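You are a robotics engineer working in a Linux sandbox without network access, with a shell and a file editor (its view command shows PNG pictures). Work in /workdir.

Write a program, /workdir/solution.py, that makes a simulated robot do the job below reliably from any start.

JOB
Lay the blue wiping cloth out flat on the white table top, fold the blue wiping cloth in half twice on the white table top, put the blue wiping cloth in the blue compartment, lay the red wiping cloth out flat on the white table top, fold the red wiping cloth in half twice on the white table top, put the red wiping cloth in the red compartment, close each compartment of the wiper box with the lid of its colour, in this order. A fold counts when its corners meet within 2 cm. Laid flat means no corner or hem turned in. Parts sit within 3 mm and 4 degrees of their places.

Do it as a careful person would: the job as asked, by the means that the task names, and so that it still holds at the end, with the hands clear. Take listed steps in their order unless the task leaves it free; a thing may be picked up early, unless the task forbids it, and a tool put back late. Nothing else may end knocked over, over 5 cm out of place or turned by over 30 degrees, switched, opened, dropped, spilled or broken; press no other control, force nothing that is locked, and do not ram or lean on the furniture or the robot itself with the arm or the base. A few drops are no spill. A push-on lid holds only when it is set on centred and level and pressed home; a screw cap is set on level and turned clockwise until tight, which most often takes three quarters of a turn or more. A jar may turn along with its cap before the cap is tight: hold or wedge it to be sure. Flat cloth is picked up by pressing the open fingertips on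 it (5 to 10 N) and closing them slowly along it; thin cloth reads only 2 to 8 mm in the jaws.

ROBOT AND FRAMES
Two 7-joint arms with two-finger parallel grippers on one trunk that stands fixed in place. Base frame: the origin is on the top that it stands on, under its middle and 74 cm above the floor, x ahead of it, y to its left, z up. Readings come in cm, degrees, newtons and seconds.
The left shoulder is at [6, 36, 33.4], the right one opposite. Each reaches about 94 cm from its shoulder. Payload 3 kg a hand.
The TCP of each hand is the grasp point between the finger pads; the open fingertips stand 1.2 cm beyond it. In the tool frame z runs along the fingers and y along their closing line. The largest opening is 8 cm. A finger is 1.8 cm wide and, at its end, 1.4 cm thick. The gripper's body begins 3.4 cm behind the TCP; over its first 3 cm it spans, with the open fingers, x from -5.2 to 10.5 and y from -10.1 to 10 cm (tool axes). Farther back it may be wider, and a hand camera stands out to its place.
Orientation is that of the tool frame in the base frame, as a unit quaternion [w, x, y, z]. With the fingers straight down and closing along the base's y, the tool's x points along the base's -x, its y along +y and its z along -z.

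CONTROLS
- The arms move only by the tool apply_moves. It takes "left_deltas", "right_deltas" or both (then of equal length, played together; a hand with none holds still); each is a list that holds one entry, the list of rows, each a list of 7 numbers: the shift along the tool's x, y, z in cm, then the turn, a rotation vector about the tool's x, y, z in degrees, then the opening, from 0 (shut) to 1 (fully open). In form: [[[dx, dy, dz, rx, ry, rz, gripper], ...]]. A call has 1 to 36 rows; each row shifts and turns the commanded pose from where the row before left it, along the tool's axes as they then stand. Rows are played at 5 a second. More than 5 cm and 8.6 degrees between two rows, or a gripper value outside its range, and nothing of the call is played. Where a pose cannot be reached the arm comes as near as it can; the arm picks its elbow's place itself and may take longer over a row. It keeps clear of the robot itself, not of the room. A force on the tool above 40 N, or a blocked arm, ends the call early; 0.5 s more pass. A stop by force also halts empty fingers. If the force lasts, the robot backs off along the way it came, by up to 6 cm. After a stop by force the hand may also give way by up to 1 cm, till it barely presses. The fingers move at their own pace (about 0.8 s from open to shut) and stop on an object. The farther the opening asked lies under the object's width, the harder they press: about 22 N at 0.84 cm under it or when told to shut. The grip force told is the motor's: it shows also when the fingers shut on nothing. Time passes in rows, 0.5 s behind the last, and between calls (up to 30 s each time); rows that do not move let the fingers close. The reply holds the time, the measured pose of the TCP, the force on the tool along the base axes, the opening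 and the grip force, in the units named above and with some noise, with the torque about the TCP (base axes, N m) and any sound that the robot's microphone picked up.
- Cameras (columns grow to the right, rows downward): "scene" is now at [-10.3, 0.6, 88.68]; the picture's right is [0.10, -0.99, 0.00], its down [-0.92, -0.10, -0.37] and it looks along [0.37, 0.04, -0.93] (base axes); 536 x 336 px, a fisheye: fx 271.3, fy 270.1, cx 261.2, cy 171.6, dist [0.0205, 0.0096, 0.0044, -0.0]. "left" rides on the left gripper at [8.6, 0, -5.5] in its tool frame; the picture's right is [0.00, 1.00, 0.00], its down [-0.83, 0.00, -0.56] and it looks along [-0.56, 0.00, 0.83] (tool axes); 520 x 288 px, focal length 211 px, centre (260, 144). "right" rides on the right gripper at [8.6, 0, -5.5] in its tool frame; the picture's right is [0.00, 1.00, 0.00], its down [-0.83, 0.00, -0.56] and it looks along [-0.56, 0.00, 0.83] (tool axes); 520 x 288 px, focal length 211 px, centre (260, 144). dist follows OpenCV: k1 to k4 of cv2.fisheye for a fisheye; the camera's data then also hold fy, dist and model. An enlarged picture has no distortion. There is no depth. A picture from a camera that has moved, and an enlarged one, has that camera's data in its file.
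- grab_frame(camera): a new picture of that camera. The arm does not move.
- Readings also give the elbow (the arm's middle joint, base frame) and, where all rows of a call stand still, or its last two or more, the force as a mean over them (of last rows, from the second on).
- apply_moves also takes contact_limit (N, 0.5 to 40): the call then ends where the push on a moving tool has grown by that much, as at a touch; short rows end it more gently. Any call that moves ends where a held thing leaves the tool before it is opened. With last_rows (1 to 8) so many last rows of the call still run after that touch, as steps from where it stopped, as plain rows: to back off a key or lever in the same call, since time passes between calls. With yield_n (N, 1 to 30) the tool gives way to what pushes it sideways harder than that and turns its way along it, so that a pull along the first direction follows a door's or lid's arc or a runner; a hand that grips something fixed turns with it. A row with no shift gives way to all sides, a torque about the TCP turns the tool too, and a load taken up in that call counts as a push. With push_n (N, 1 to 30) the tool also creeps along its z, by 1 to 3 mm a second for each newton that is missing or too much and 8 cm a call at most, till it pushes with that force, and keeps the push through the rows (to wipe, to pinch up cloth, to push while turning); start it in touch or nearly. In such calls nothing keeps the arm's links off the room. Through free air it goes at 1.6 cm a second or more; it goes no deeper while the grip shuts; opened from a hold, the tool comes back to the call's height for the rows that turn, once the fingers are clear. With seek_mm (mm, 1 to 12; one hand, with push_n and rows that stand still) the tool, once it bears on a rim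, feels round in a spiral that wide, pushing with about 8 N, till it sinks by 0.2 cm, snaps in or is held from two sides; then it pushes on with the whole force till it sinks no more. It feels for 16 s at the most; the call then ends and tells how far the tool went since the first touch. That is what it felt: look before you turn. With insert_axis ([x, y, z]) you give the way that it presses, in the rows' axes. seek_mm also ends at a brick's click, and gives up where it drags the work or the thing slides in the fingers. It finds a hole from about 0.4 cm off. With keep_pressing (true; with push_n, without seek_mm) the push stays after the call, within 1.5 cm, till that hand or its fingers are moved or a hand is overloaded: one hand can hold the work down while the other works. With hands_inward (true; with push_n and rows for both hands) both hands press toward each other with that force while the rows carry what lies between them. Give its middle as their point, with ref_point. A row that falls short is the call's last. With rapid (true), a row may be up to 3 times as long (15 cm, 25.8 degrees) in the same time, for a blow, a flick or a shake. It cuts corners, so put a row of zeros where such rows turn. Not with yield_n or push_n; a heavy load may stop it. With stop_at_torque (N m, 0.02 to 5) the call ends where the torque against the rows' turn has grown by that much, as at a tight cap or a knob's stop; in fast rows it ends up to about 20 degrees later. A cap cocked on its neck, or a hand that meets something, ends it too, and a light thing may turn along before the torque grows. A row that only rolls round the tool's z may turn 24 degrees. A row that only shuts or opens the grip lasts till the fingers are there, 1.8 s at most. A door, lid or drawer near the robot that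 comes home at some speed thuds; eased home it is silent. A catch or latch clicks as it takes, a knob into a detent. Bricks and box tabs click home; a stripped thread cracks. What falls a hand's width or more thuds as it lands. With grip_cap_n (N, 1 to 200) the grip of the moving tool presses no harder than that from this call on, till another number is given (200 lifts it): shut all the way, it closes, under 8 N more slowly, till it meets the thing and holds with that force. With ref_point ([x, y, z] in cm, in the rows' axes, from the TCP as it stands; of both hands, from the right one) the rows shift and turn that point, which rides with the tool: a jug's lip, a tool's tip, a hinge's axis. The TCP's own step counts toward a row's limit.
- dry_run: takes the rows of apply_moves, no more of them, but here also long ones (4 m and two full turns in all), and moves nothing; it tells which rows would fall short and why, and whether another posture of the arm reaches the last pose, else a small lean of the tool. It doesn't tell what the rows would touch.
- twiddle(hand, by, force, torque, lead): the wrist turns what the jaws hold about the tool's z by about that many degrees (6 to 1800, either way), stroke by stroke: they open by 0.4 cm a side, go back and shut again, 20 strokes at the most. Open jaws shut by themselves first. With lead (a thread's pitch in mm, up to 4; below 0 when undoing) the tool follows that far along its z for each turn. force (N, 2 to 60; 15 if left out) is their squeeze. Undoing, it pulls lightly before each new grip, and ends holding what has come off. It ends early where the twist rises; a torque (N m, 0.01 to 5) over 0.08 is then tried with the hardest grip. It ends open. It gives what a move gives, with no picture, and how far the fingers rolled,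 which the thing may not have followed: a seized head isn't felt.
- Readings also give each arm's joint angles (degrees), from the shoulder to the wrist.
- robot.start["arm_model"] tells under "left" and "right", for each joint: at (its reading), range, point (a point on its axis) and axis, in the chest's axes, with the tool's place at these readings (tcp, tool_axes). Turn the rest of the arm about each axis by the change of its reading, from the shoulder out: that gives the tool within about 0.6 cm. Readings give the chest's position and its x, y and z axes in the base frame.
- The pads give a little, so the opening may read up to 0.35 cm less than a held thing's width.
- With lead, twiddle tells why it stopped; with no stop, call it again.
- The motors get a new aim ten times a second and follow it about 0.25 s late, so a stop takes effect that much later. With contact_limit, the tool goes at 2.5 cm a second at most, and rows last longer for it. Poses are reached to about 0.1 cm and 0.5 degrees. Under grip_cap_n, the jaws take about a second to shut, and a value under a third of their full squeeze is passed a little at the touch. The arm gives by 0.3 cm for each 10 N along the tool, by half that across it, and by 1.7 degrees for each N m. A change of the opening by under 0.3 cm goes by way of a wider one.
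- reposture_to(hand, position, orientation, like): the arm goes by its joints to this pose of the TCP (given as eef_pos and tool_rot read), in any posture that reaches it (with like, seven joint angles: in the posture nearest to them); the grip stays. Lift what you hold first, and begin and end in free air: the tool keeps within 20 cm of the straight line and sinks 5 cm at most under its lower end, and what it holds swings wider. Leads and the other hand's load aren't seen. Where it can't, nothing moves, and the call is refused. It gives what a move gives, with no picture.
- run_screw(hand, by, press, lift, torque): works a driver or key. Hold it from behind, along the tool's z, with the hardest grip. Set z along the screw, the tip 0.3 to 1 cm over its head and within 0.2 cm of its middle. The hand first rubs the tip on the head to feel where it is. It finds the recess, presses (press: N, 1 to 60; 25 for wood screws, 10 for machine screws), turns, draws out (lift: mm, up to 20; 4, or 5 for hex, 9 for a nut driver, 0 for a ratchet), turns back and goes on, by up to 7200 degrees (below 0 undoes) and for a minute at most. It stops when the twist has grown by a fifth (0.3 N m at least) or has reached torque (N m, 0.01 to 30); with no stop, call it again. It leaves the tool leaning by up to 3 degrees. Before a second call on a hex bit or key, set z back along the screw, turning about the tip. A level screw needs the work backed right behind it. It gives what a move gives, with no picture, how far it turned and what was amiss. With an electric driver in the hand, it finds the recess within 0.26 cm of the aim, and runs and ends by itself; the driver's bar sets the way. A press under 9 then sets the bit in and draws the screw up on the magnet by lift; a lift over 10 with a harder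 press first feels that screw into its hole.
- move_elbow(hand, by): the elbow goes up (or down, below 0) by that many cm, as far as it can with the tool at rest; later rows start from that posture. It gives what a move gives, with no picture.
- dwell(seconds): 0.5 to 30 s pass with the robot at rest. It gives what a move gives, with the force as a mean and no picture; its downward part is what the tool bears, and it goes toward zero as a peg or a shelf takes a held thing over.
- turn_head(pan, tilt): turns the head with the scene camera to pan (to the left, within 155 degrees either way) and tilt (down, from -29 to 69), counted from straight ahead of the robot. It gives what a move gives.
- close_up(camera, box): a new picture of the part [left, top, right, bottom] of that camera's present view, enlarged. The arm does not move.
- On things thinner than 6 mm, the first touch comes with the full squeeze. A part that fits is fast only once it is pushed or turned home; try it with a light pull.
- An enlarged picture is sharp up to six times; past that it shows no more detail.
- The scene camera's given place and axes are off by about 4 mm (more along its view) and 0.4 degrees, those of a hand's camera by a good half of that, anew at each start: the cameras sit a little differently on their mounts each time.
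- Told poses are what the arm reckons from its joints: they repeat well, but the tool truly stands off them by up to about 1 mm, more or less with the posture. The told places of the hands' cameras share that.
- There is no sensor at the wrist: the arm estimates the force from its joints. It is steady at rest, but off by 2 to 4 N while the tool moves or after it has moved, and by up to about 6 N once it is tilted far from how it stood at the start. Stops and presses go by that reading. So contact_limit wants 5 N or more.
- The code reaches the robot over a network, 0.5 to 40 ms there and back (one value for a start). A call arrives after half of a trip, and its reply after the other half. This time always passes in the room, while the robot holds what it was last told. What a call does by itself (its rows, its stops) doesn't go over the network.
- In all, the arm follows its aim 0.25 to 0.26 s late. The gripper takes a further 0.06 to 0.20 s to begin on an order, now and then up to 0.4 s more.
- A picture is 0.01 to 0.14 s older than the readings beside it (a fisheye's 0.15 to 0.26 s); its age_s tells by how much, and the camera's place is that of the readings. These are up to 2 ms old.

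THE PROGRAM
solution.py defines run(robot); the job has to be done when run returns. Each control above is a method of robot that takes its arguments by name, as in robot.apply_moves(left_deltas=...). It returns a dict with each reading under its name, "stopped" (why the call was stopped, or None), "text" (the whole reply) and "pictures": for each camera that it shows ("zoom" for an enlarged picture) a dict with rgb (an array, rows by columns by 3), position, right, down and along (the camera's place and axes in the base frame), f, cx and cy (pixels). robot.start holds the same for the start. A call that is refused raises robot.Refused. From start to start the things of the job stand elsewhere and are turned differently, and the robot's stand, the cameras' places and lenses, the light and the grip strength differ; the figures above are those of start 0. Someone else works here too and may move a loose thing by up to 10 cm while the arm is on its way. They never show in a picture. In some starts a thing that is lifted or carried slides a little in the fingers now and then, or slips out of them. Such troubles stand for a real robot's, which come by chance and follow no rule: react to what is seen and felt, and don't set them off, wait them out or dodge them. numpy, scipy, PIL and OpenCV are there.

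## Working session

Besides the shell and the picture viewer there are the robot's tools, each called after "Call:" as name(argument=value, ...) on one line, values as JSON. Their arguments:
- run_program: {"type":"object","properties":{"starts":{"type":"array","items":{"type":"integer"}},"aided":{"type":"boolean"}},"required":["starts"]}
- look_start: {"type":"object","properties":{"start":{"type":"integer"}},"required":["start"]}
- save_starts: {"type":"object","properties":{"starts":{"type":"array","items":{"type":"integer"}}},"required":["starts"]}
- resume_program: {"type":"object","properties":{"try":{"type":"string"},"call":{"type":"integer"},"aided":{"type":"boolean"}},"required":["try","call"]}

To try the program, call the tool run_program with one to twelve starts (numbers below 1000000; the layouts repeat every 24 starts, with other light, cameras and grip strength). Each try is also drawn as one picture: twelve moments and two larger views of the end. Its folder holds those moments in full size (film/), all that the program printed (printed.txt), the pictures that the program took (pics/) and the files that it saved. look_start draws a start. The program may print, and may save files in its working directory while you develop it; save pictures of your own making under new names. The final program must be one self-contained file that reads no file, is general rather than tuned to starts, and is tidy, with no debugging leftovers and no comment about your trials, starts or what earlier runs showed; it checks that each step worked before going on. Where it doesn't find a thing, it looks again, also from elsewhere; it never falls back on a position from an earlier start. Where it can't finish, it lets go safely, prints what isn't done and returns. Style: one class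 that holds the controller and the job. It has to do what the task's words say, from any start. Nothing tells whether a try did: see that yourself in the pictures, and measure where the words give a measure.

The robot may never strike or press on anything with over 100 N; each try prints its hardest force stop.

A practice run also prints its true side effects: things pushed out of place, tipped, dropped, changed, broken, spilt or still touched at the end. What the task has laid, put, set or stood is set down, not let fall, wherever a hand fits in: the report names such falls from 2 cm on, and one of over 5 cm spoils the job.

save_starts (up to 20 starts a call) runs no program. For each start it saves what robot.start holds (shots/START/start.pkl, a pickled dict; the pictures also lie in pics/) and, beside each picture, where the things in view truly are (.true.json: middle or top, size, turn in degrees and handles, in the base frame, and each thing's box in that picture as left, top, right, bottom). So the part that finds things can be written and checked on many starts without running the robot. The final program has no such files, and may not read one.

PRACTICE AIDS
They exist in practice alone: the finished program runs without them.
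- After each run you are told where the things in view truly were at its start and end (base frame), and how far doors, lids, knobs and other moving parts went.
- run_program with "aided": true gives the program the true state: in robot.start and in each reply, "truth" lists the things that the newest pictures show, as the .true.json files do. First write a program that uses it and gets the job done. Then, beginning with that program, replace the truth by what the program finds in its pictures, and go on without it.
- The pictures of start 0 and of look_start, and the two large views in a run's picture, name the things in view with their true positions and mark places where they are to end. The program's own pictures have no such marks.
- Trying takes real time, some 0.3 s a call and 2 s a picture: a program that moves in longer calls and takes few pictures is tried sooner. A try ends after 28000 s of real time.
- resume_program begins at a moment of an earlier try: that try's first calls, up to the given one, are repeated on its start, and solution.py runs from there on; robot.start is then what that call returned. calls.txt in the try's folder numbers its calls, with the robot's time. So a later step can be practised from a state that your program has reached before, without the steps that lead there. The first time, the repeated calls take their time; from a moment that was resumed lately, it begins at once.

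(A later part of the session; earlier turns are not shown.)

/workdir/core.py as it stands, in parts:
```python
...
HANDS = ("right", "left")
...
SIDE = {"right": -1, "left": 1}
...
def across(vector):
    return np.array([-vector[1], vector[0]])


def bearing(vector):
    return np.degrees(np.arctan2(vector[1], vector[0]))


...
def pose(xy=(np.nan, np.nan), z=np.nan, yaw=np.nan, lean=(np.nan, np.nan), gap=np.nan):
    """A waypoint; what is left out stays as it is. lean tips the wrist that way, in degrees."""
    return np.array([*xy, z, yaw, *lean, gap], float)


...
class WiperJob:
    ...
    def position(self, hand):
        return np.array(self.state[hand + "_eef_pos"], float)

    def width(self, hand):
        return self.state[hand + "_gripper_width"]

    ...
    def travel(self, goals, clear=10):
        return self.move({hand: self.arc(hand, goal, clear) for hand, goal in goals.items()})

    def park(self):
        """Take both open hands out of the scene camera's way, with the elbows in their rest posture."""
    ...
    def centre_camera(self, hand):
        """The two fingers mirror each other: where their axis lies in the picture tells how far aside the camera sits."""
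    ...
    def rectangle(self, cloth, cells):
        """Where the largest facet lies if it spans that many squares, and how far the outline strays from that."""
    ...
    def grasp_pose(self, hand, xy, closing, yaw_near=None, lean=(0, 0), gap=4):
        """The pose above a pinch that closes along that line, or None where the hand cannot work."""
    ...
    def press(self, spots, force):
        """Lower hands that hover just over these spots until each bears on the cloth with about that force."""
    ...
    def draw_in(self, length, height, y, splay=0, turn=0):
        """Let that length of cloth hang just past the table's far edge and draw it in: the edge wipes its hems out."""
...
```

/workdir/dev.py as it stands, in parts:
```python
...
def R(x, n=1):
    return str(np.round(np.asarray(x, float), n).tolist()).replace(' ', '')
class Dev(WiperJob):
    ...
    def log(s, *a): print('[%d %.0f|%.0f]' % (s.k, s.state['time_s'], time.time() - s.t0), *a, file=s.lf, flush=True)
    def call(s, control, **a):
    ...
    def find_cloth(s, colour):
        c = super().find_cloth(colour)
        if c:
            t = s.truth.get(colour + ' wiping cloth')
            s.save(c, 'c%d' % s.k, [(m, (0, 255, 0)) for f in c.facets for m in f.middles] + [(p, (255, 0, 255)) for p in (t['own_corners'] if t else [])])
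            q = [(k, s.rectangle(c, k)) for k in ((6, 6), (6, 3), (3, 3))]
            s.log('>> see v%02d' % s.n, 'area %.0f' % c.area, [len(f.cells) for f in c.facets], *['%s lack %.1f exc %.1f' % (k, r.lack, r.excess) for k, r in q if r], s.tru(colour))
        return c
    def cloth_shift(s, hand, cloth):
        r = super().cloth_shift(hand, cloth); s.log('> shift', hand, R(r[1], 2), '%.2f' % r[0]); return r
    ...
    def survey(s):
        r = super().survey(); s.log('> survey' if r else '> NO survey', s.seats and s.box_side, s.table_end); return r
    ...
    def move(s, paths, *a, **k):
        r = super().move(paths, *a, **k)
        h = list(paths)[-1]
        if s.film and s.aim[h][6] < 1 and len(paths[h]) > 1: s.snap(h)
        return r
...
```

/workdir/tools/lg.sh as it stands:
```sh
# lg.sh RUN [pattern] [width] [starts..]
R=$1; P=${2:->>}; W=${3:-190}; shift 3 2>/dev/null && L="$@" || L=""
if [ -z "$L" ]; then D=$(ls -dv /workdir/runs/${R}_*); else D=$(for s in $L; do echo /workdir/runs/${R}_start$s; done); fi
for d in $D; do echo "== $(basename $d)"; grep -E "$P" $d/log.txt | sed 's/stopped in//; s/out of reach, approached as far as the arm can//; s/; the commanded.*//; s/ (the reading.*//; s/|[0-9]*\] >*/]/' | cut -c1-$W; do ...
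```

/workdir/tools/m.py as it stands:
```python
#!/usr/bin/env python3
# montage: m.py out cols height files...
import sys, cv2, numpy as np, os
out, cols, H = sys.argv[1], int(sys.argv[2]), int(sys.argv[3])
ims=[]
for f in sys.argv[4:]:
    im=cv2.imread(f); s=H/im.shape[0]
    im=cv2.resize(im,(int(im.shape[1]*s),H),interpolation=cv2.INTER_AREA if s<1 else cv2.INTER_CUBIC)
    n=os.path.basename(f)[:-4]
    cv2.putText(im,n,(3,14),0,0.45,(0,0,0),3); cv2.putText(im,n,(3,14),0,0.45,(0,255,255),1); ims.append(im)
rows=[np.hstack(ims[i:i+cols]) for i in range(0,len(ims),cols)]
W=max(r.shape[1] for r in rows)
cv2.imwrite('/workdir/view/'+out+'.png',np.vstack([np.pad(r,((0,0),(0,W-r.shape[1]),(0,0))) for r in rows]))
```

```bash
cd /workdir && cat > tools/exp_f2.py <<'EOF'
def run(robot):
    P = dict(gap=5.6, reach=6.1, F=10, rows=8, splay=16, off=0, film=0, wait=True, end=True, up=0); P.update(PARAMS)
    s = Dev(robot); s.park(); s.survey(); col = P.get('col', 'blue'); c = s.find_cloth(col); q = s.rectangle(c, (6, 3))
    for h in HANDS: s.centre_camera(h)
    crease = q.axes[1] * np.sign(q.axes[1][1]); L = across(crease)
    C0 = lambda: np.array(s.truth[col + ' wiping cloth']['own_corners'])
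    order = np.argsort(C0()[:, :2] @ L); C = lambda: C0()[order]
    c0 = C(); splay = P['splay']; shots = []
    s.log('>> P', P, 'z', R(c0[:, 2], 2))
    g = {h: s.grasp_pose(h, q.middle + P['reach'] * SIDE[h] * crease + P['off'] * L, L, bearing(crease) - 90 - 90 * SIDE[h], splay * SIDE[h] * crease, P['gap']) for h in HANDS}
    s.travel(g); sh = {h: s.cloth_shift(h, c)[1] for h in HANDS}; m = np.mean(list(sh.values()), 0)
    sp = {h: g[h][:2] + m + (sh[h] - m) @ L * L for h in HANDS}
    s.move({h: [pose(sp[h], 5), pose(z=2.4)] for h in HANDS}, step=3, hold=1)
    sp = {h: 2 * sp[h] - s.position(h)[:2] for h in HANDS}
    def rep(n):
        if P['film']:
            col_ = []
            for h in HANDS:
                z = s.call('close_up', camera=h, box=[185, 165, 335, 275])['pictures']['zoom']['rgb']; col_.append(cv2.resize(z, (360, 264), interpolation=cv2.INTER_AREA))
            shots.append(np.vstack(col_)); cv2.imwrite('shots.png', np.hstack(shots)[:, :, ::-1])
        s.log('>>', n, s.width('right'), s.width('left'), 'drawn', R((C() - c0)[:, :2] @ L), 'side', R((C() - c0)[:, :2] @ crease), 'F', *[R(s.state[h + '_wrist_force'], 0) for h in HANDS], 'z', R([s.position(h)[2] for h in HANDS], 2))
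    s.press(sp, P['F']); s.log('>> aim', *[R([(s.position(h)[:2] - c0[:, :2].mean(0)) @ L, (s.position(h)[:2] - c0[:, :2].mean(0)) @ crease], 2) for h in HANDS]); rep('pressed')
    gaps = np.linspace(P['gap'], 0, P['rows'] + 1)[1:]
    for part in np.array_split(gaps, P['film'] or 1):
        s.move({h: [pose(z=s.aim[h][2] + (0 if P['wait'] else 0.005 * i), gap=v) for i, v in enumerate(part, 1)] for h in HANDS}); rep('closed')
    s.move({h: [pose(z=3.1)] for h in HANDS})
    if P['end']:
        s.draw_in(13, 3, s.lane, splay); X = C(); X[:, :2] -= X[:, :2].mean(0)
        s.log('>> end xy %.1f' % np.linalg.norm(X[:, None, :2] - X[:, :2], axis=2).max(), R(X))
EOF
sed "s/PARAMS/dict(gap=5.2,film=4)/" tools/exp_f2.py | python3 tools/setrun.py; cat tools/setrun.py
```

```text
import sys; sys.path.insert(0,'/workdir/tools'); from ed import *
d=Src('/workdir/dev.py'); d.t=d.t[:d.t.index('def run(robot)')]+sys.stdin.read(); d.save()
```

Call:
resume_program(try="040_start3", call=97, aided=true)

```text
start 3: the program ran to its end; ended at 237 s after 32 calls; force stops 0; side effects: none; picture: runs/042_start3/film.png
truly, at the start (base frame, cm): blue wiping cloth middle [48.5, -15.3, 1.8], its own corners [[47.1, -16.9, 0.1], [41.3, -9.3, 3.0], [44.9, -18.1, 5.2], [58.4, -21.1, 0.1]], 25% lying open; white table top top [19.5, 11.0, 0.0], turned 90.0 degrees; blue compartment top [48.3, 39.0, 0.4], turned 90.0 degrees; red wiping cloth middle [22.5, -16.7, 1.5], its own corners [[23.2, -27.4, 0.1], [26.2, -18.1, 0.1], [31.3, -6.5, 0.1], [14.7, -11.4, 0.1]], 32% lying open; red compartment top [28.7, 39.0, 0.4], turned 90.0 degrees; blue lid middle [14.7, 65.6, 1.8], turned 129.0 degrees; red lid middle [48.7, 61.6, 1.8], turned 94.0 degrees
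truly, at the end (base frame, cm): blue wiping cloth middle [50.8, -3.6, 0.5], its own corners [[58.2, 3.3, 0.5], [57.8, 3.5, 0.9], [57.5, 3.3, 0.1], [57.5, 2.8, 0.3]], 26% lying open; white table top top [19.5, 11.0, 0.0], turned 90.0 degrees; blue compartment top [48.3, 39.0, 0.4], turned 90.0 degrees; red wiping cloth middle [47.6, -47.1, 2.2], its own corners [[45.8, -52.2, 0.1], [52.6, -44.9, 0.1], [56.3, -51.2, 0.5], [48.3, -45.9, 0.2]], 19% lying open; red compartment top [28.7, 39.0, 0.4], turned 90.0 degrees; blue lid middle [14.7, 65.6, 1.8], turned 129.0 degrees; red lid middle [48.7, 61.6, 1.8], turned 94.0 degrees; wiper box middle [38.5, 39.0, 2.5], turned 90.0 degrees
```

```bash
cd /workdir; bash tools/lg.sh 042 ">>" 220; ls runs/042_start3
```

```text
== 042_start3
[4 206] see v01 area 409 [18] (6, 3) lack 1.0 exc 0.6 open 0.51 top 0.8 pair 0.4 all 29.8 [[55.9,-9.6,0.5],[55.9,-9.4,0.7],[36.1,12.7,0.5],[36.3,12.4,0.4]]
[6 206] P {'gap': 5.2, 'reach': 6.1, 'F': 10, 'rows': 8, 'splay': 16, 'off': 0, 'film': 4, 'wait': True, 'end': True, 'up': 0} z [0.5,0.7,0.4,0.5]
[14 215] aim [-0.07,-12.96] [-0.05,-0.74]
[16 215] pressed 5.19 5.16 drawn [0.0,-0.1,-0.2,-0.3] side [0.0,-0.1,0.2,0.2] F [0.0,-0.0,4.0] [0.0,0.0,12.0] z [1.62,1.66]
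[19 217] closed 3.93 3.69 drawn [0.5,0.4,-1.0,-1.0] side [0.0,-0.0,0.6,0.6] F [-4.0,-4.0,18.0] [2.0,-2.0,8.0] z [1.56,1.67]
[22 219] closed 2.88 2.55 drawn [1.1,1.0,-1.6,-1.7] side [0.1,0.1,0.6,0.6] F [1.0,0.0,4.0] [2.0,-0.0,9.0] z [1.59,1.67]
[25 221] closed 1.32 1.32 drawn [1.7,1.6,-2.1,-2.2] side [0.0,-0.0,0.8,0.7] F [0.0,-0.0,5.0] [2.0,-2.0,9.0] z [1.59,1.67]
[28 227] closed 0.33 0.45 drawn [1.8,1.8,-2.2,-2.3] side [-0.2,-0.3,0.6,0.6] F [-0.0,1.0,4.0] [1.0,-3.0,9.0] z [1.6,1.69]
[32 238] end xy 0.9 [[0.5,0.1,0.5],[0.0,0.3,0.9],[-0.2,-0.4,0.3],[-0.2,0.1,0.1]]
calls.txt
film
film.png
log.txt
pics
printed.txt
shots.png
solution.py
v01_c4.png
```

View /workdir/runs/042_start3/shots.png

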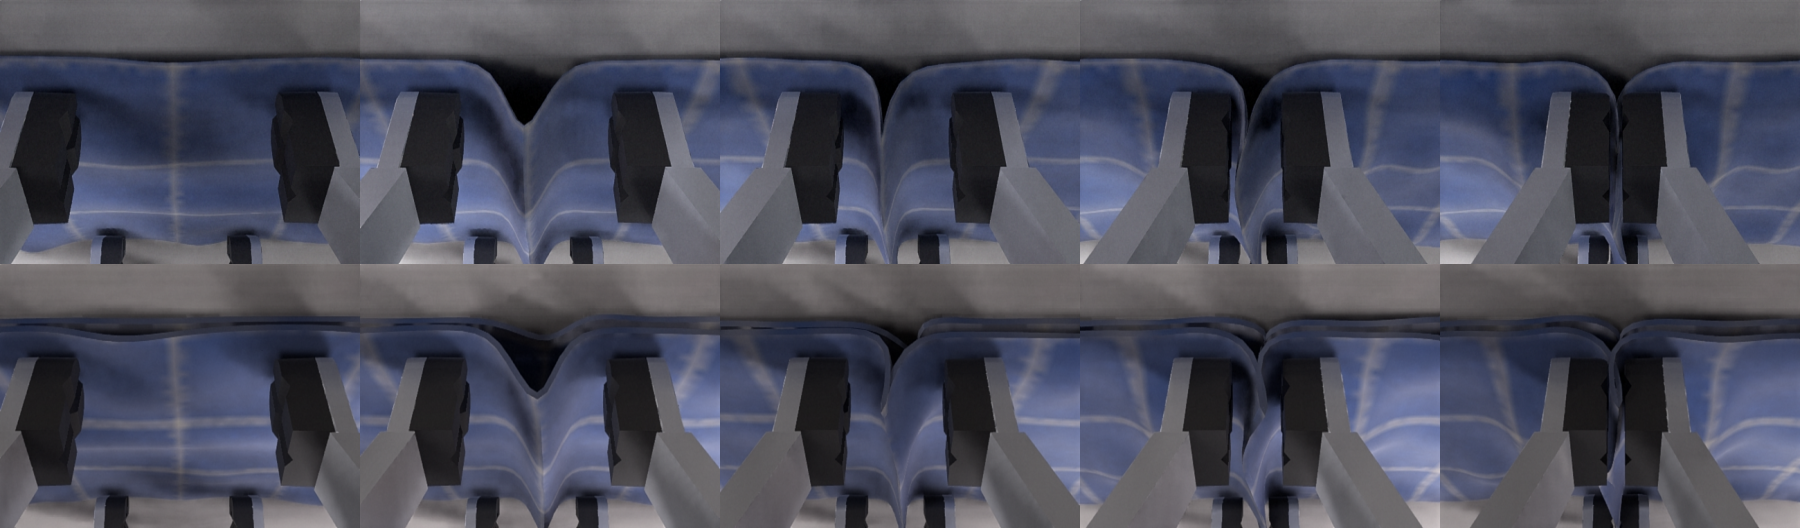

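```bash
cd /workdir && sed "s/PARAMS/dict(gap=5.5,rows=9)/" tools/exp_f2.py | python3 tools/setrun.py
```

```text
(no output)
```

Call:
resume_program(try="040_start3", call=97, aided=true)

```text
start 3: the program ran to its end; ended at 238 s after 17 calls; force stops 0; side effects: none; picture: runs/043_start3/film.png
truly, at the start (base frame, cm): blue wiping cloth middle [48.5, -15.3, 1.8], its own corners [[47.1, -16.9, 0.1], [41.3, -9.3, 3.0], [44.9, -18.1, 5.2], [58.4, -21.1, 0.1]], 25% lying open; white table top top [19.5, 11.0, 0.0], turned 90.0 degrees; blue compartment top [48.3, 39.0, 0.4], turned 90.0 degrees; red wiping cloth middle [22.5, -16.7, 1.5], its own corners [[23.2, -27.4, 0.1], [26.2, -18.1, 0.1], [31.3, -6.5, 0.1], [14.7, -11.4, 0.1]], 32% lying open; red compartment top [28.7, 39.0, 0.4], turned 90.0 degrees; blue lid middle [14.7, 65.6, 1.8], turned 129.0 degrees; red lid middle [48.7, 61.6, 1.8], turned 94.0 degrees
truly, at the end (base frame, cm): blue wiping cloth middle [50.5, -4.0, 0.4], its own corners [[58.3, 2.5, 0.6], [57.7, 2.7, 1.2], [57.6, 2.4, 0.1], [57.9, 2.1, 0.2]], 26% lying open; white table top top [19.5, 11.0, 0.0], turned 90.0 degrees; blue compartment top [48.3, 39.0, 0.4], turned 90.0 degrees; red wiping cloth middle [47.6, -47.1, 2.2], its own corners [[45.8, -52.2, 0.1], [52.6, -44.9, 0.1], [56.3, -51.2, 0.5], [48.3, -45.9, 0.2]], 19% lying open; red compartment top [28.7, 39.0, 0.4], turned 90.0 degrees; blue lid middle [14.7, 65.6, 1.8], turned 129.0 degrees; red lid middle [48.7, 61.6, 1.8], turned 94.0 degrees; wiper box middle [38.5, 39.0, 2.5], turned 90.0 degrees
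```

```bash
cd /workdir; bash tools/lg.sh 043 ">>" 220; python3 tools/sm.py 040
```

```text
== 043_start3
[4 206] see v01 area 409 [18] (6, 3) lack 1.0 exc 0.6 open 0.51 top 0.8 pair 0.4 all 29.8 [[55.9,-9.6,0.5],[55.9,-9.4,0.7],[36.1,12.7,0.5],[36.3,12.4,0.4]]
[6 206] P {'gap': 5.5, 'reach': 6.1, 'F': 10, 'rows': 9, 'splay': 16, 'off': 0, 'film': 0, 'wait': True, 'end': True, 'up': 0} z [0.5,0.7,0.4,0.5]
[12 214] aim [-0.08,-12.96] [-0.1,-0.71]
[12 214] pressed 5.49 5.49 drawn [-0.1,-0.2,-0.3,-0.3] side [0.0,-0.1,0.3,0.2] F [-1.0,-1.0,10.0] [-0.0,0.0,12.0] z [1.58,1.66]
[13 229] closed 0.93 0.24 drawn [1.9,1.9,-2.2,-2.5] side [-0.0,-0.0,0.3,0.4] F [-1.0,-1.0,7.0] [2.0,-1.0,12.0] z [1.6,1.68]
[17 238] end xy 0.7 [[0.4,0.1,0.6],[-0.2,0.3,1.2],[0.0,-0.3,0.2],[-0.3,-0.0,0.1]]
0: 25 r 28 l 59 r 59 H 05:F1.3 st 06:F1.4 H 07:F1.7 st 08:F1.5 H 09:F0.8 fold1 H 10:S1.0/0.5(0.5) fold2_5.6 H[1.05,.43] 11:P1.2/1.6(5.2) l BOXT(5.3) 16 r 22 31 r 34 l 17:P1.0/8.4(32.7) r 30 l 38 r 37 l 44 H 83 !force267 Hx 23:F6.5 !force285 H !reach292 24:F1.6 st 25:F1.0 fold1 H
1: 22 r 22 l 37 r 37 r 23 l 32 r 22 l 37 r 22 l 39 r 21 l 45 rx r 19 l 33 !left176 r 27 l 37 r 18 l 53 H !reach226 86 !force241 H !reach245 38 !left259 H !reach265 21:S1.9/1.9(5.0) H 22:F2.5 st
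2: 21 r 21 r 35 l 35 r 22 l 36 r 22 l 38 r 31 l 44 H !reach135 11:F1.6 st 12:F1.4 H 13:F1.7 st 14:F1.2 H 15:F1.7 st 16:F1.0 fold1 H 17:S0.9/0.3(1.2) fold2_5.2 H[.25,.43] 24 r 22 l 34 rx r 25 l 60 H 23:F1.9 st
3: 24 r 34 l 54 r 54 H !reach61 74 H !reach77 06:F0.9 fold1 H 07:S1.0/0.6(0.4) fold2_5.6 H[.33,.39] 08:P0.9/0.8(2.1) l BOXF(1.6) FETCH l 20 r 28 l 39 r 29 l 46 !left201 H !reach207 15:F2.8 H !reach223 16:F1.5 st 17:F1.0 fold1 H 18:S0.8/0.5(2.1) fold2_4.8 H[.15,.24] 19:P2.7/4.2(15.0) r 38 l 21:F15.5 H
4: 25 r 29 l 38 r 38 r 17 l 28 r 18 l 31 r 22 l 38 H 11:F1.6 st 12:F1.5 H 13:F1.5 st 14:F1.3 !left201 H 15:F1.0 fold1 H !reach221 16:S0.8/0.3(0.5) fold2_4.8 H[.29,.23] 17:P1.3/2.3(6.7) r 34 l 36 r 33 l 47 H !reach296 79
5: 23 rx r 22 l 47 r 47 r 37 l 44 r 31 l 53 r 22 !reach116 l 58 r 32 l 41 r 28 l 34 r 28 l 40 r 29 l 37 r 28 l 33 r 31 l 35 r 30 l 33 r
7: 22 r 29 l 75 r 75 H !reach59 80 !force74 H !reach81 06:F1.2 fold1 H 07:S0.7/0.4(1.4) fold2_5.2 H[.27,.38] 26 r 23 l 37 r 33 l 53 r 37 l 59 !left195 r 41 l 64 H !reach227 17:F1.4 st 18:F1.3 H 19:F1.4 st 20:F0.8 fold1 H !reach272 21:S0.7/0.5(1.3) fold2_5.6 H[.68,.34] 26 r 16 24
9: 25 r 28 l 40 r 40 r 31 l 37 !left81 H !reach87 72 H !reach103 08:F1.3 st 09:F0.9 fold1 !force127 !force128 !force130 H 10:S1.0/0.5(2.1) !left147 !left149 Hx 11:S1.1/0.4(2.1) H !reach165 53 r 30 l 14:S2.4/6.9(16.1) H 15:F2.5 st 16:F2.3 H 17:F2.6 H 18:F1.6 st 19:F1.4 H 20:F2.2 st
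12: 25 !left19 r 27 l 33 r 33 r 28 l 06:S2.2/8.4(23.2) H 07:F2.0 st 08:F1.8 H 09:F1.1 fold1 H 10:S0.8/0.4(0.6) fold2_5.2 H[.32,.86] 11:P0.8/0.7(2.4) r 31 l 26 r 39 l 73 H 16:F3.0 H !reach220 17:F1.8 st 18:F1.1 fold1 H 19:S1.4/0.5(0.8) H 20:F2.7 H 21:F1.5 st 22:F1.5
14: 22 r 30 l 69 r 69 r 42 lx l 48 Hx 52 r 36 l 48 r 37 l 41 r 37 l 42 r 35 l 38 r 37 l 36 r 36 l 37 r 21 l 30 r 23 !left278 l 23 r 21
18: 22 r 30 l 41 r 41 r 37 l 06:P1.3/5.1(29.0) r 40 l 68 r 24 lx l 36 r 40 l 45 H !reach161 13:F1.5 st 14:F1.6 H !reach189 15:F1.3 st 16:F1.1 fold1 H 17:S0.8/0.3(0.5) fold2_5.2 !force223 H 18:P0.8/0.7(2.2) l BOXT(1.8) 19 r 33 l 44 r 28 l
21: 27 r 32 l 41 r 41 H 05:F3.8 H 06:F1.5 st 07:F1.0 fold1 H 08:S1.0/0.3(2.0) fold2_5.2 H[.30,.89] 09:P0.7/0.4(2.6) l BOXT(6.0) 26 r 32 l 13:P2.6/4.6(28.3) r 16 l 25 r 16 l 22 r 24 l 42 r 27 l 44 Hx 44 rx rx r 23
```

```bash
cd /workdir && cat tools/ov.py tools/off.py; python3 tools/sm.py 026; python3 tools/ov.py 040 170 1 11 5 14 1 2 4 18
```

```text
#!/usr/bin/env python3
# ov.py RUN [cell px] [first] [last] [starts..]: rows of saved views per start
import sys,glob,cv2,numpy as np,os,re
run=sys.argv[1]; S=int(sys.argv[2]) if len(sys.argv)>2 else 190
a=int(sys.argv[3]) if len(sys.argv)>3 else 0; b=int(sys.argv[4]) if len(sys.argv)>4 else 99
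ds=sorted(glob.glob(f'/workdir/runs/{run}_*'),key=lambda d:int(d.split('start')[1]))
if len(sys.argv)>5: ds=[d for d in ds if d.split('start')[1] in sys.argv[5:]]
rows=[]; C=1900//S
for d in ds:
    r=[]
    for f in sorted(glob.glob(d+'/v*.png'))[a:b]:
        im=cv2.imread(f); k=min(S/max(im.shape[:2]),S/300); im=cv2.resize(im,None,fx=k,fy=k,interpolation=cv2.INTER_AREA)[:S,:S]
        c=np.full((S,S,3),90,np.uint8); c[:im.shape[0],:im.shape[1]]=im
        cv2.putText(c,d.split('start')[1]+' '+os.path.basename(f)[:-4],(2,11),0,0.38,(0,0,0),2); cv2.putText(c,d.split('start')[1]+' '+os.path.basename(f)[:-4],(2,11),0,0.38,(0,255,255),1); r.append(c)
    for i in range(0,len(r),C): rows.append(np.hstack(r[i:i+C]))
W=max(r.shape[1] for r in rows)
cv2.imwrite('/workdir/view/a.png',np.vstack([np.pad(r,((0,2),(0,W-r.shape[1]),(0,0))) for r in rows]))
import sys; sys.path.insert(0,'/workdir')
import json, importlib, core
from core import *
def load(f):
    c=json.load(open(f[:-4]+'.json')); c={k:(np.array(v) if isinstance(v,list) else v) for k,v in c.items()}
    c['rgb']=cv2.imread(f)[:,:,::-1].copy(); return c
J=WiperJob.__new__(WiperJob); J.scene_shift=np.zeros(2); J.table_end=62; J.chance=np.random.default_rng(0); J.seats={c:SimpleNamespace(middle=np.array([x,39.]),angle=0.) for c,x in zip(COLOURS,(48.3,28.7))}
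def show(view): return np.clip(view.image*190,0,255).astype(np.uint8)[:,:,::-1].copy()
def up(im): return np.ascontiguousarray(im.transpose(1,0,2)[::-1,::-1])
import glob
def cloth_at(run,n,colour='blue'):
    """n-th close-up (1-based) of a run"""
    f=sorted(glob.glob(f'/workdir/runs/{run}/pics/*_zoom.png'),key=lambda f:int(f.split('/')[-1].split('_')[0]))[n-1]
    return J.read_cloth(J.top_view(load(f),(15,-35),(66,27),10),colour)
1: 22 r 27 l 03:P0.5/6.2(24.1) r 04:P0.5/6.2(24.1) Hx 45 H 67 r 47 l 56 r 46 l 56 r 32 l 51 H 13:F2.4 H 14:F2.0 H 15:F1.9 H
2: 21 r 21 r 47 l 39 r 39 l 55 H 07:F3.9 !force84 H 08:F1.5 H 09:F2.3 H 10:F2.0 H 11:F2.1 H 12:F1.8 H 13:F2.2 H
3: 24 r 32 l 56 r 56 r 30 l 24 r 31 l 59 H 09:F3.5 H 10:F4.3 H 11:F4.3 H 12:F4.3 H 13:F4.2 H 14:F4.2 H
4: 25 r 35 l 45 r 45 H 05:F2.1 H 06:F1.5 H 07:F5.6 H 08:F0.8 H 09:S0.6/0.2(2.6) H 10:P0.9/-0.0(2.2) l BOXo(2.4) 19 r 28 l 44 r 43 l 34 H 46 rx 47 rx 46 r 34 lx 42 r 33 l 69 H 24:F0.9 H 25:S1.0/0.3(0.9) H 26:P0.6/1.7(4.5) H
5: 23 r 24 l 75 r 75 rx 76 H 65 H 60 H 64 H 66 H 72 H 68 H 71 H
7: 22 r 39 l 78 r 78 H 05:F0.9 H 06:S0.7/0.5(0.4) H 07:P0.3/1.3(4.6) l BOXo(16.1) 25 r 37 l 44 r 32 l 13:P0.8/7.2(32.0) r 38 l 15:F17.7 H 16:F2.4 H 17:F0.8 H 18:S0.9/0.9(1.5) H 19:P2.2/1.8(4.2) r 12 25 r 11 23 r 28 l 44 r 36 l
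8: 24 r 33 l 45 r 45 H 81 H 83 !force79 !force80 H 78 H 76 H 09:S2.6/9.6(20.4) H 65 H 73 H 71 H
9: 25 r 17 28 r 30 l 43 r 43 r 50 l 48 H 09:F5.2 H 10:F2.9 H 11:F2.8 H 12:F1.5 H 13:F2.6 H 14:F2.8 H
10: 24 r 24 l 38 r 38 r 48 l 36 r 32 l 34 r 41 l 61 H 11:F4.2 H 12:F2.2 H 13:F1.8 H 14:F1.8 H 15:F1.8 H
11: 25 r 28 l 68 r 68 H 05:F5.4 H 06:F5.3 H 07:F3.2 H 08:F1.4 Hx 09:F1.1 Hx 10:F1.7 r 36 l 66 H 13:F1.8 H
13: 29 r 02:P1.0/8.0(32.6) l 51 r 51 H 05:F1.3 H 06:F2.0 H 07:F1.9 H 08:F1.9 H 09:F1.9 H 10:F1.9 H 11:F1.9 H 12:F1.9 H
18: 22 r 28 l 46 r 46 r 05:P0.9/6.9(33.3) l 49 H 07:F1.3 H 08:F1.4 H 09:F1.1 H 10:F0.9 H 11:S0.8/0.4(0.5) !force140 H 12:P0.6/0.5(1.5) l BOXo(11.8) 24 r 31 l 76 H 17:F4.4 H 18:F4.4 H 19:F4.4 H 20:F4.4 H 21:F4.4 H 22:F4.4 H 23:F4.3 H 24:F4.4 H 85 !block320 !block321 !force327 H
```

View /workdir/view/a.png

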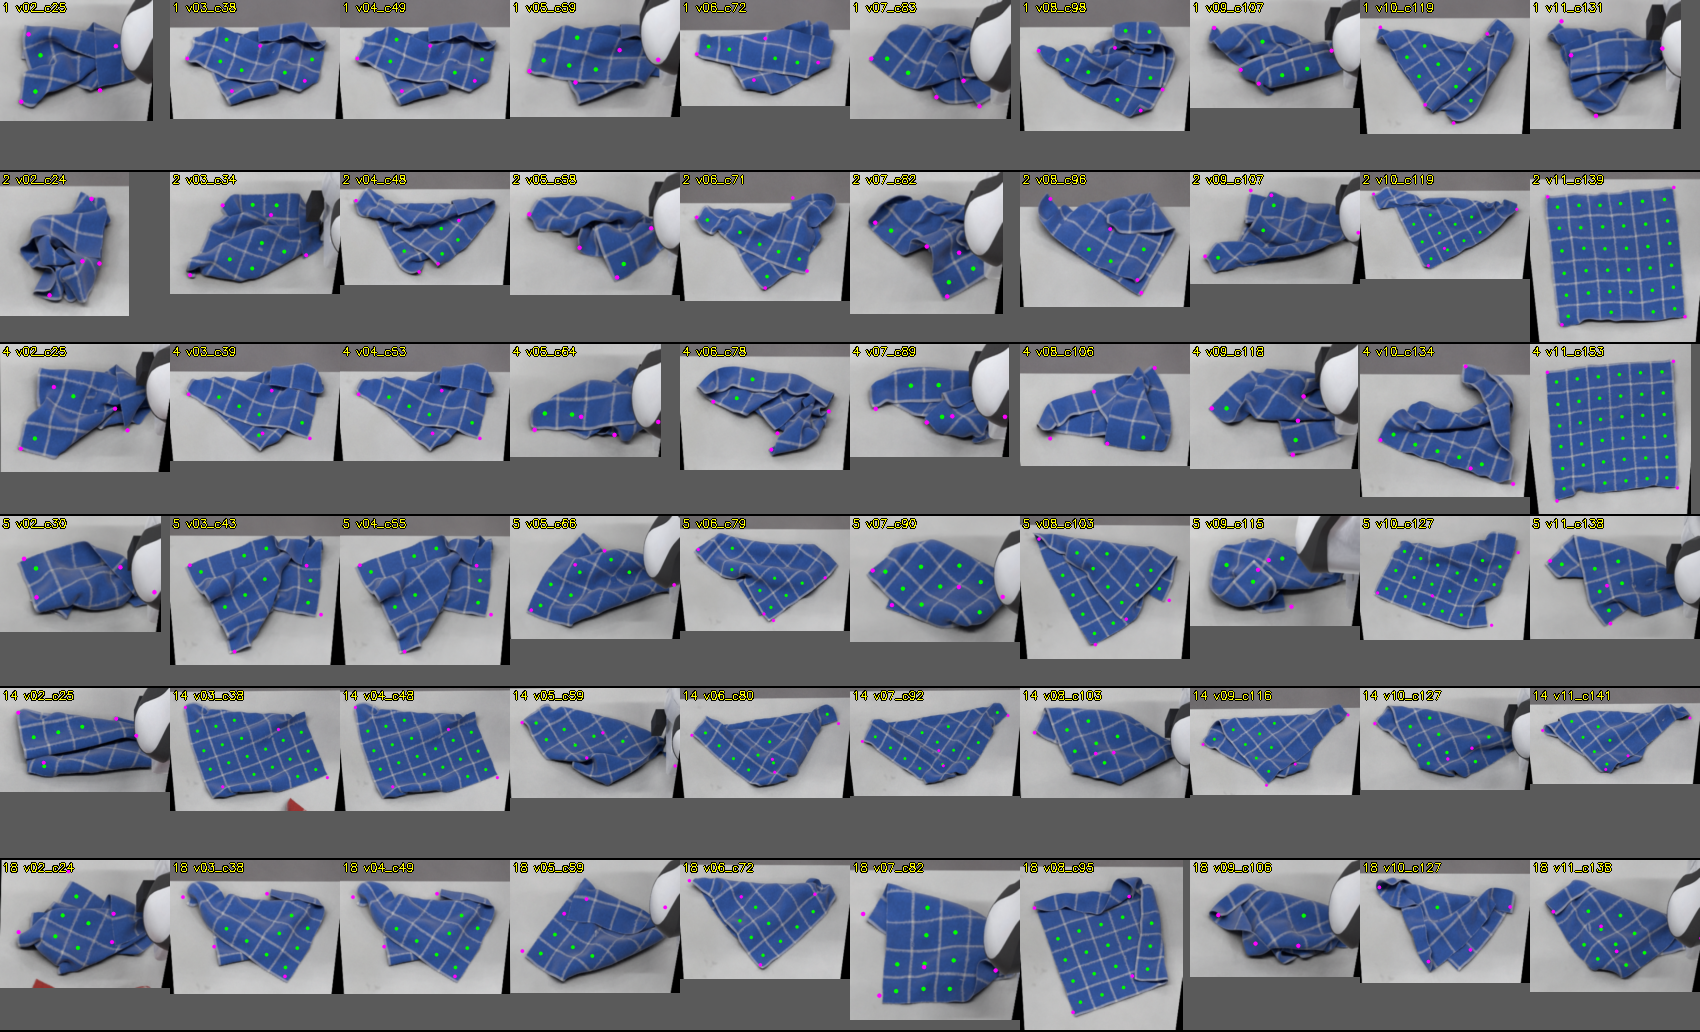

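```bash
cd /workdir && grep -h ">> see.*(6, 6)" runs/040_*/log.txt | awk '{for(i=1;i<=NF;i++){if($i=="lack")l=$(i+1);if($i=="open")o=$(i+1);if($i=="top")t=$(i+1);if($i=="area")a=$(i+1)};printf "%s/%s/%s/%s\n",l,o,t,a}' | sort -n | tr '\n' ' '; python3 tools/m.py a 6 310 runs/040_start0/v0[5-9]*.png runs/040_start2/v1[1-6]*.png runs/040_start9/v1[5-9]*.png runs/040_start18/v1[34]*.png
```

```text
0.8/0.99/1.7/832 0.8/1.00/1.2/844 0.9/0.98/1.2/808 0.9/0.99/1.5/820 1.0/0.98/1.1/819 1.0/0.98/1.3/823 1.0/0.98/1.6/808 1.0/0.99/1.3/822 1.0/0.99/1.6/814 1.1/0.97/1.3/818 1.1/0.98/1.3/814 1.1/0.99/1.6/829 1.2/0.98/1.2/831 1.2/0.98/1.6/818 1.3/0.97/1.3/792 1.3/0.97/1.3/810 1.3/0.97/1.7/824 1.3/0.98/0.9/824 1.3/0.98/1.3/822 1.4/0.96/1.3/801 1.4/0.97/1.8/826 1.4/0.98/1.0/825 1.4/0.98/1.7/826 1.4/0.99/1.5/814 1.5/0.95/1.5/796 1.5/0.96/1.5/792 1.5/0.97/1.3/816 1.5/0.98/1.6/802 1.5/0.98/1.6/819 1.5/0.98/1.6/822 1.5/0.98/2.2/834 1.5/0.98/2.4/813 1.6/0.95/1.5/789 1.6/0.96/1.4/795 1.6/0.96/1.4/811 1.6/0.97/1.5/800 1.6/0.99/1.5/809 1.7/0.96/1.4/793 1.7/0.97/2.2/828 1.7/0.98/1.7/813 1.8/0.97/1.8/807 1.8/0.97/1.9/812 1.9/0.97/1.9/810 2.0/0.97/1.7/805 2.2/0.98/2.3/806 2.3/0.96/2.0/781 2.5/0.94/1.7/767 2.5/0.98/1.7/814 2.6/0.98/2.5/804 2.7/0.99/2.8/825 2.8/0.97/2.4/795 3.0/0.95/2.5/809 3.8/0.92/2.9/753 6.5/0.85/1.7/724 15.5/0.69/2.3/565 
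```

View /workdir/view/a.png

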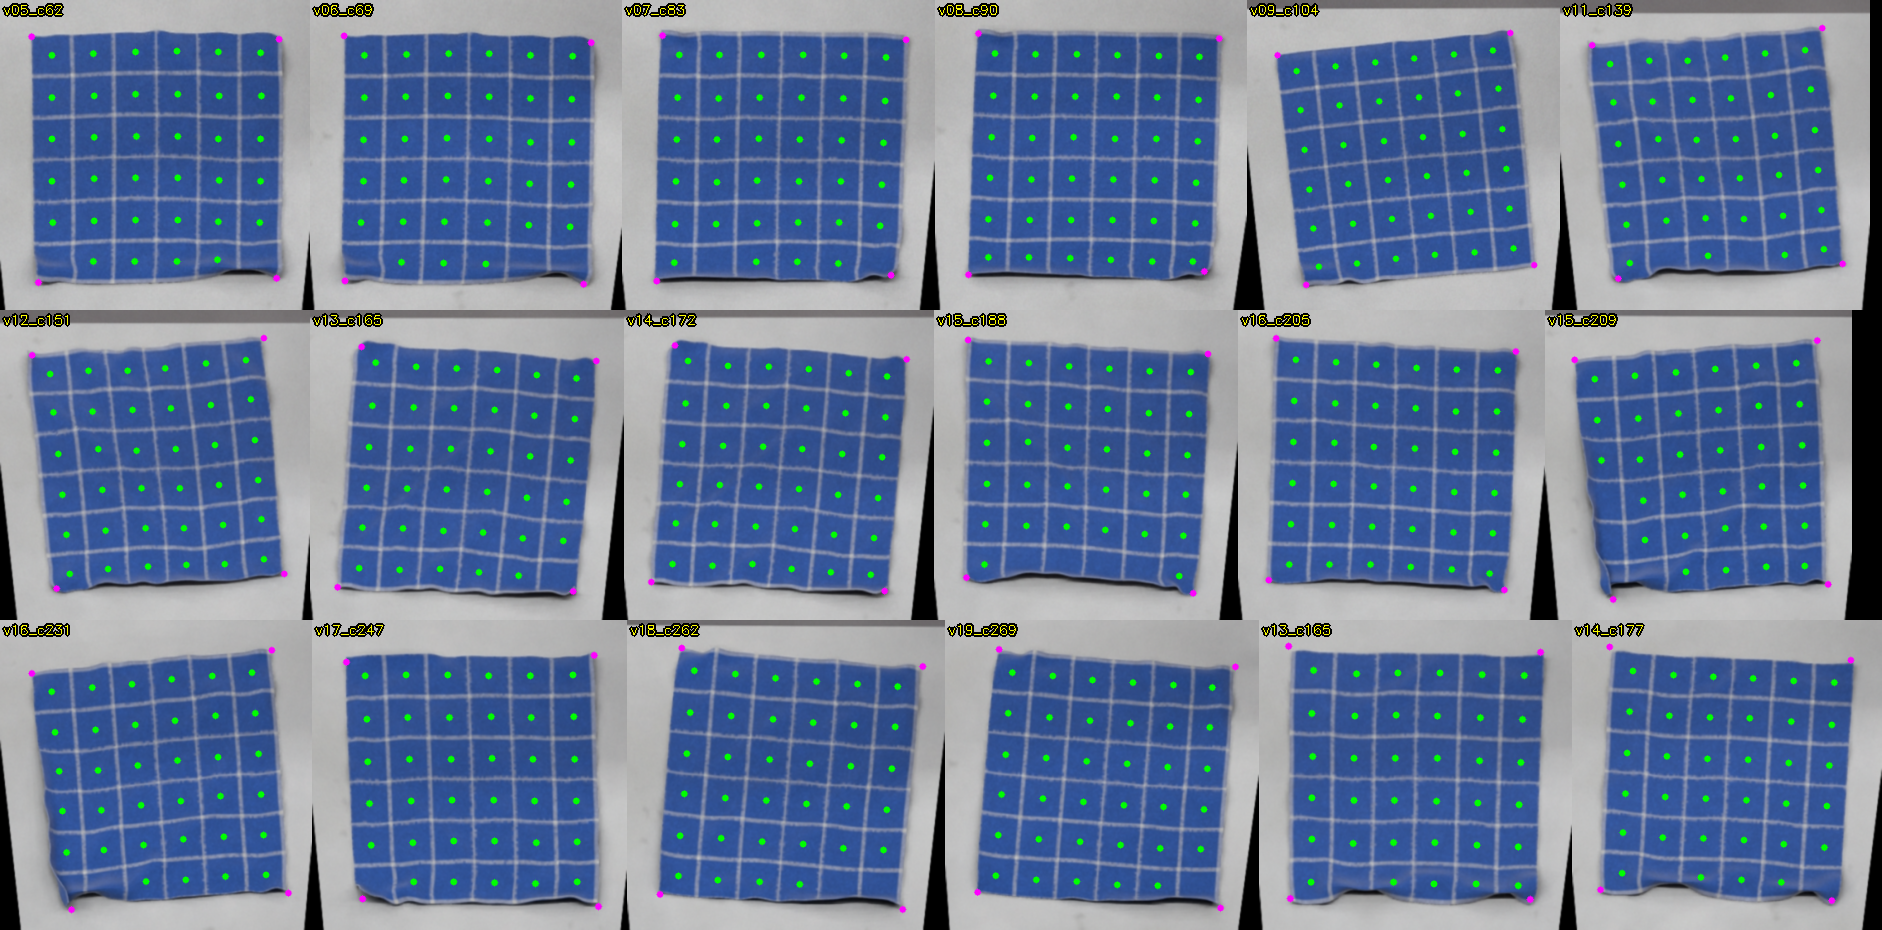

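```bash
cd /workdir && for s in 3 9 21 7 12; do echo == $s; awk '/>> fold1/{on=1} on&&/> (drawn|hang)|>> (see|pinch)/{print} on&&/>> see/{on=0}' runs/040_start$s/log.txt | cut -c1-210; done; python3 tools/m.py a 7 270 runs/040_start3/v1[78]*.png runs/040_start9/v{09,10}*.png runs/040_start21/v0[789]*.png runs/040_start21/v10*.png runs/040_start3/v0[89]*.png runs/040_start0/v1[12]*.png runs/040_start18/v1[89]*.png runs/040_start7/v{08,22}*.png runs/040_start12/v{11,19}*.png runs/040_start2/v18*.png runs/040_start4/v17*.png
```

```text
== 3
[89 184|588] >> pinch True r [42,-13,90] w0.24 l [43,14,-90] w0.24
[89 184|588] > drawn [14.9,-14.3,-14.5,15.1] [-14.5,-14.9,14.8,13.9] [12.9,-12.9,-12.9,13.0] [-14.7,-14.7,15.0,14.2]
[90 187|599] > hang 0.24 0.24 [[66.8,-13.5,2.0],[69.1,-13.2,2.2],[68.2,16.1,1.9],[67.0,15.3,1.8]]
[97 204|643] >> see v07 area 409 [18] (6, 3) lack 1.0 exc 0.6 open 0.51 top 0.8 pair 0.4 all 29.8 [[55.9,-9.6,0.5],[55.9,-9.4,0.7],[36.1,12.7,0.5],[36.3,12.4,0.4]]
[242 504|1531] >> pinch True r [44,-16,93] w0.24 l [43,10,-87] w0.24
[242 504|1531] > drawn [15.1,14.7,-14.6,-14.0] [-14.8,14.3,14.5,-14.3] [13.0,12.9,-13.0,-12.7] [-15.2,14.4,14.6,-14.2]
[243 507|1542] > hang 0.24 0.24 [[66.1,-14.0,2.1],[66.4,15.5,1.7],[68.8,15.5,1.8],[68.8,-13.4,3.1]]
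[250 523|1587] >> see v18 area 411 [18] (6, 3) lack 0.8 exc 0.5 open 0.52 top 1.9 pair 2.1 all 29.8 [[57.2,-8.4,0.1],[36.2,12.7,0.1],[36.2,12.8,0.8],[56.2,-8.1,1.9]]
== 9
[133 279|887] >> pinch True r [39,-21,89] w0.27 l [39,6,-91] w0.23
[133 279|887] > drawn [14.6,14.9,-14.5,-14.4] [14.8,-14.2,-15.0,14.4] [12.6,12.9,-13.1,-10.4] [15.1,-14.0,-14.1,15.2]
[134 282|901] > hang 0.27 0.23 [[66.4,17.5,2.4],[68.0,-11.6,2.1],[68.8,-11.7,2.0],[69.5,16.3,4.3]]
[141 299|954] >> see v10 area 396 [15] (6, 3) lack 1.0 exc 0.5 open 0.51 top 1.8 pair 2.1 all 29.5 [[35.6,14.1,0.5],[56.6,-6.6,0.3],[56.5,-6.4,0.8],[34.2,12.6,1.1]]
== 21
[92 191|559] >> pinch True r [42,-14,90] w0.25 l [42,12,-90] w0.23
[92 191|559] > drawn [-14.5,14.7,14.8,-13.8] [15.2,14.4,-14.2,-13.7] [-12.9,13.1,13.0,-12.2] [15.3,14.4,-14.5,-13.8]
[93 194|570] > hang 0.25 0.23 [[67.4,17.8,1.9],[66.1,17.3,1.8],[67.1,-11.6,1.8],[69.4,-11.0,3.2]]
[100 211|619] >> see v08 area 404 [18] (6, 3) lack 1.0 exc 0.3 open 0.51 top 1.8 pair 2.0 all 29.8 [[35.8,14.7,0.2],[36.2,14.5,0.1],[56.8,-6.4,0.3],[55.5,-6.6,1.8]]
== 7
[93 191|616] >> pinch True r [41,-14,89] w0.23 l [41,12,-91] w0.23
[93 191|616] > drawn [-14.8,-14.3,14.4,14.6] [15.2,-14.3,-14.2,14.2] [-13.0,-12.8,12.7,12.9] [15.4,-14.3,-14.5,14.5]
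[94 194|631] > hang 0.23 0.23 [[68.3,18.8,2.5],[67.0,-10.4,1.9],[65.8,-10.9,2.2],[66.5,18.0,2.1]]
[101 211|685] >> see v07 area 418 [18] (6, 3) lack 0.7 exc 0.4 open 0.52 top 1.4 pair 1.4 all 30.0 [[35.1,15.2,1.4],[56.1,-5.6,0.3],[56.3,-6.0,0.1],[35.7,15.0,0.1]]
[268 556|1775] >> pinch True r [41,-16,86] w0.23 l [43,11,-94] w0.23
[268 556|1775] > drawn [14.3,-14.4,-14.4,14.7] [14.8,14.8,-14.4,-13.8] [12.2,-13.0,-12.8,12.7] [15.0,14.6,-14.6,-13.8]
[269 559|1787] > hang 0.23 0.23 [[65.5,18.0,2.6],[67.1,17.8,2.2],[69.2,-11.2,2.4],[66.1,-10.4,2.2]]
[276 577|1838] >> see v21 area 417 [18] (6, 3) lack 0.7 exc 0.5 open 0.52 top 1.4 pair 1.3 all 29.8 [[35.1,15.3,0.1],[35.5,14.9,0.6],[56.2,-5.7,1.4],[56.1,-5.4,0.1]]
== 12
[120 251|777] >> pinch True r [43,-16,92] w0.25 l [42,10,-88] w0.25
[120 251|777] > drawn [-14.7,14.4,14.4,-14.6] [15.0,14.4,-14.2,-13.9] [-13.0,12.9,12.8,-12.8] [15.2,14.6,-14.4,-13.9]
[121 254|789] > hang 0.25 0.22 [[67.5,16.7,1.8],[65.7,16.3,2.0],[67.3,-12.8,2.0],[69.2,-12.3,2.7]]
[128 271|838] >> see v10 area 408 [18] (6, 3) lack 0.8 exc 0.4 open 0.51 top 1.4 pair 0.6 all 29.6 [[35.7,13.6,0.3],[35.7,13.6,0.1],[56.9,-7.0,0.5],[56.5,-6.7,0.8]]
[249 520|1509] >> pinch True r [45,-18,91] w0.25 l [44,9,-89] w0.25
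[249 520|1509] > drawn [14.1,15.2,-14.4,-14.3] [-14.5,14.2,14.4,-14.3] [12.0,13.0,-12.9,-12.9] [-14.6,14.4,14.7,-14.2]
[250 523|1521] > hang 0.25 0.25 [[65.8,-12.9,2.9],[68.8,15.7,1.9],[69.3,16.3,2.1],[67.1,-12.1,2.3]]
[257 539|1571] >> see v19 area 416 [18] (6, 3) lack 1.4 exc 0.5 open 0.52 top 1.2 pair 0.8 all 29.5 [[57.6,-7.9,0.1],[36.9,13.1,1.0],[36.9,13.1,1.2],[57.1,-7.3,0.3]]
```

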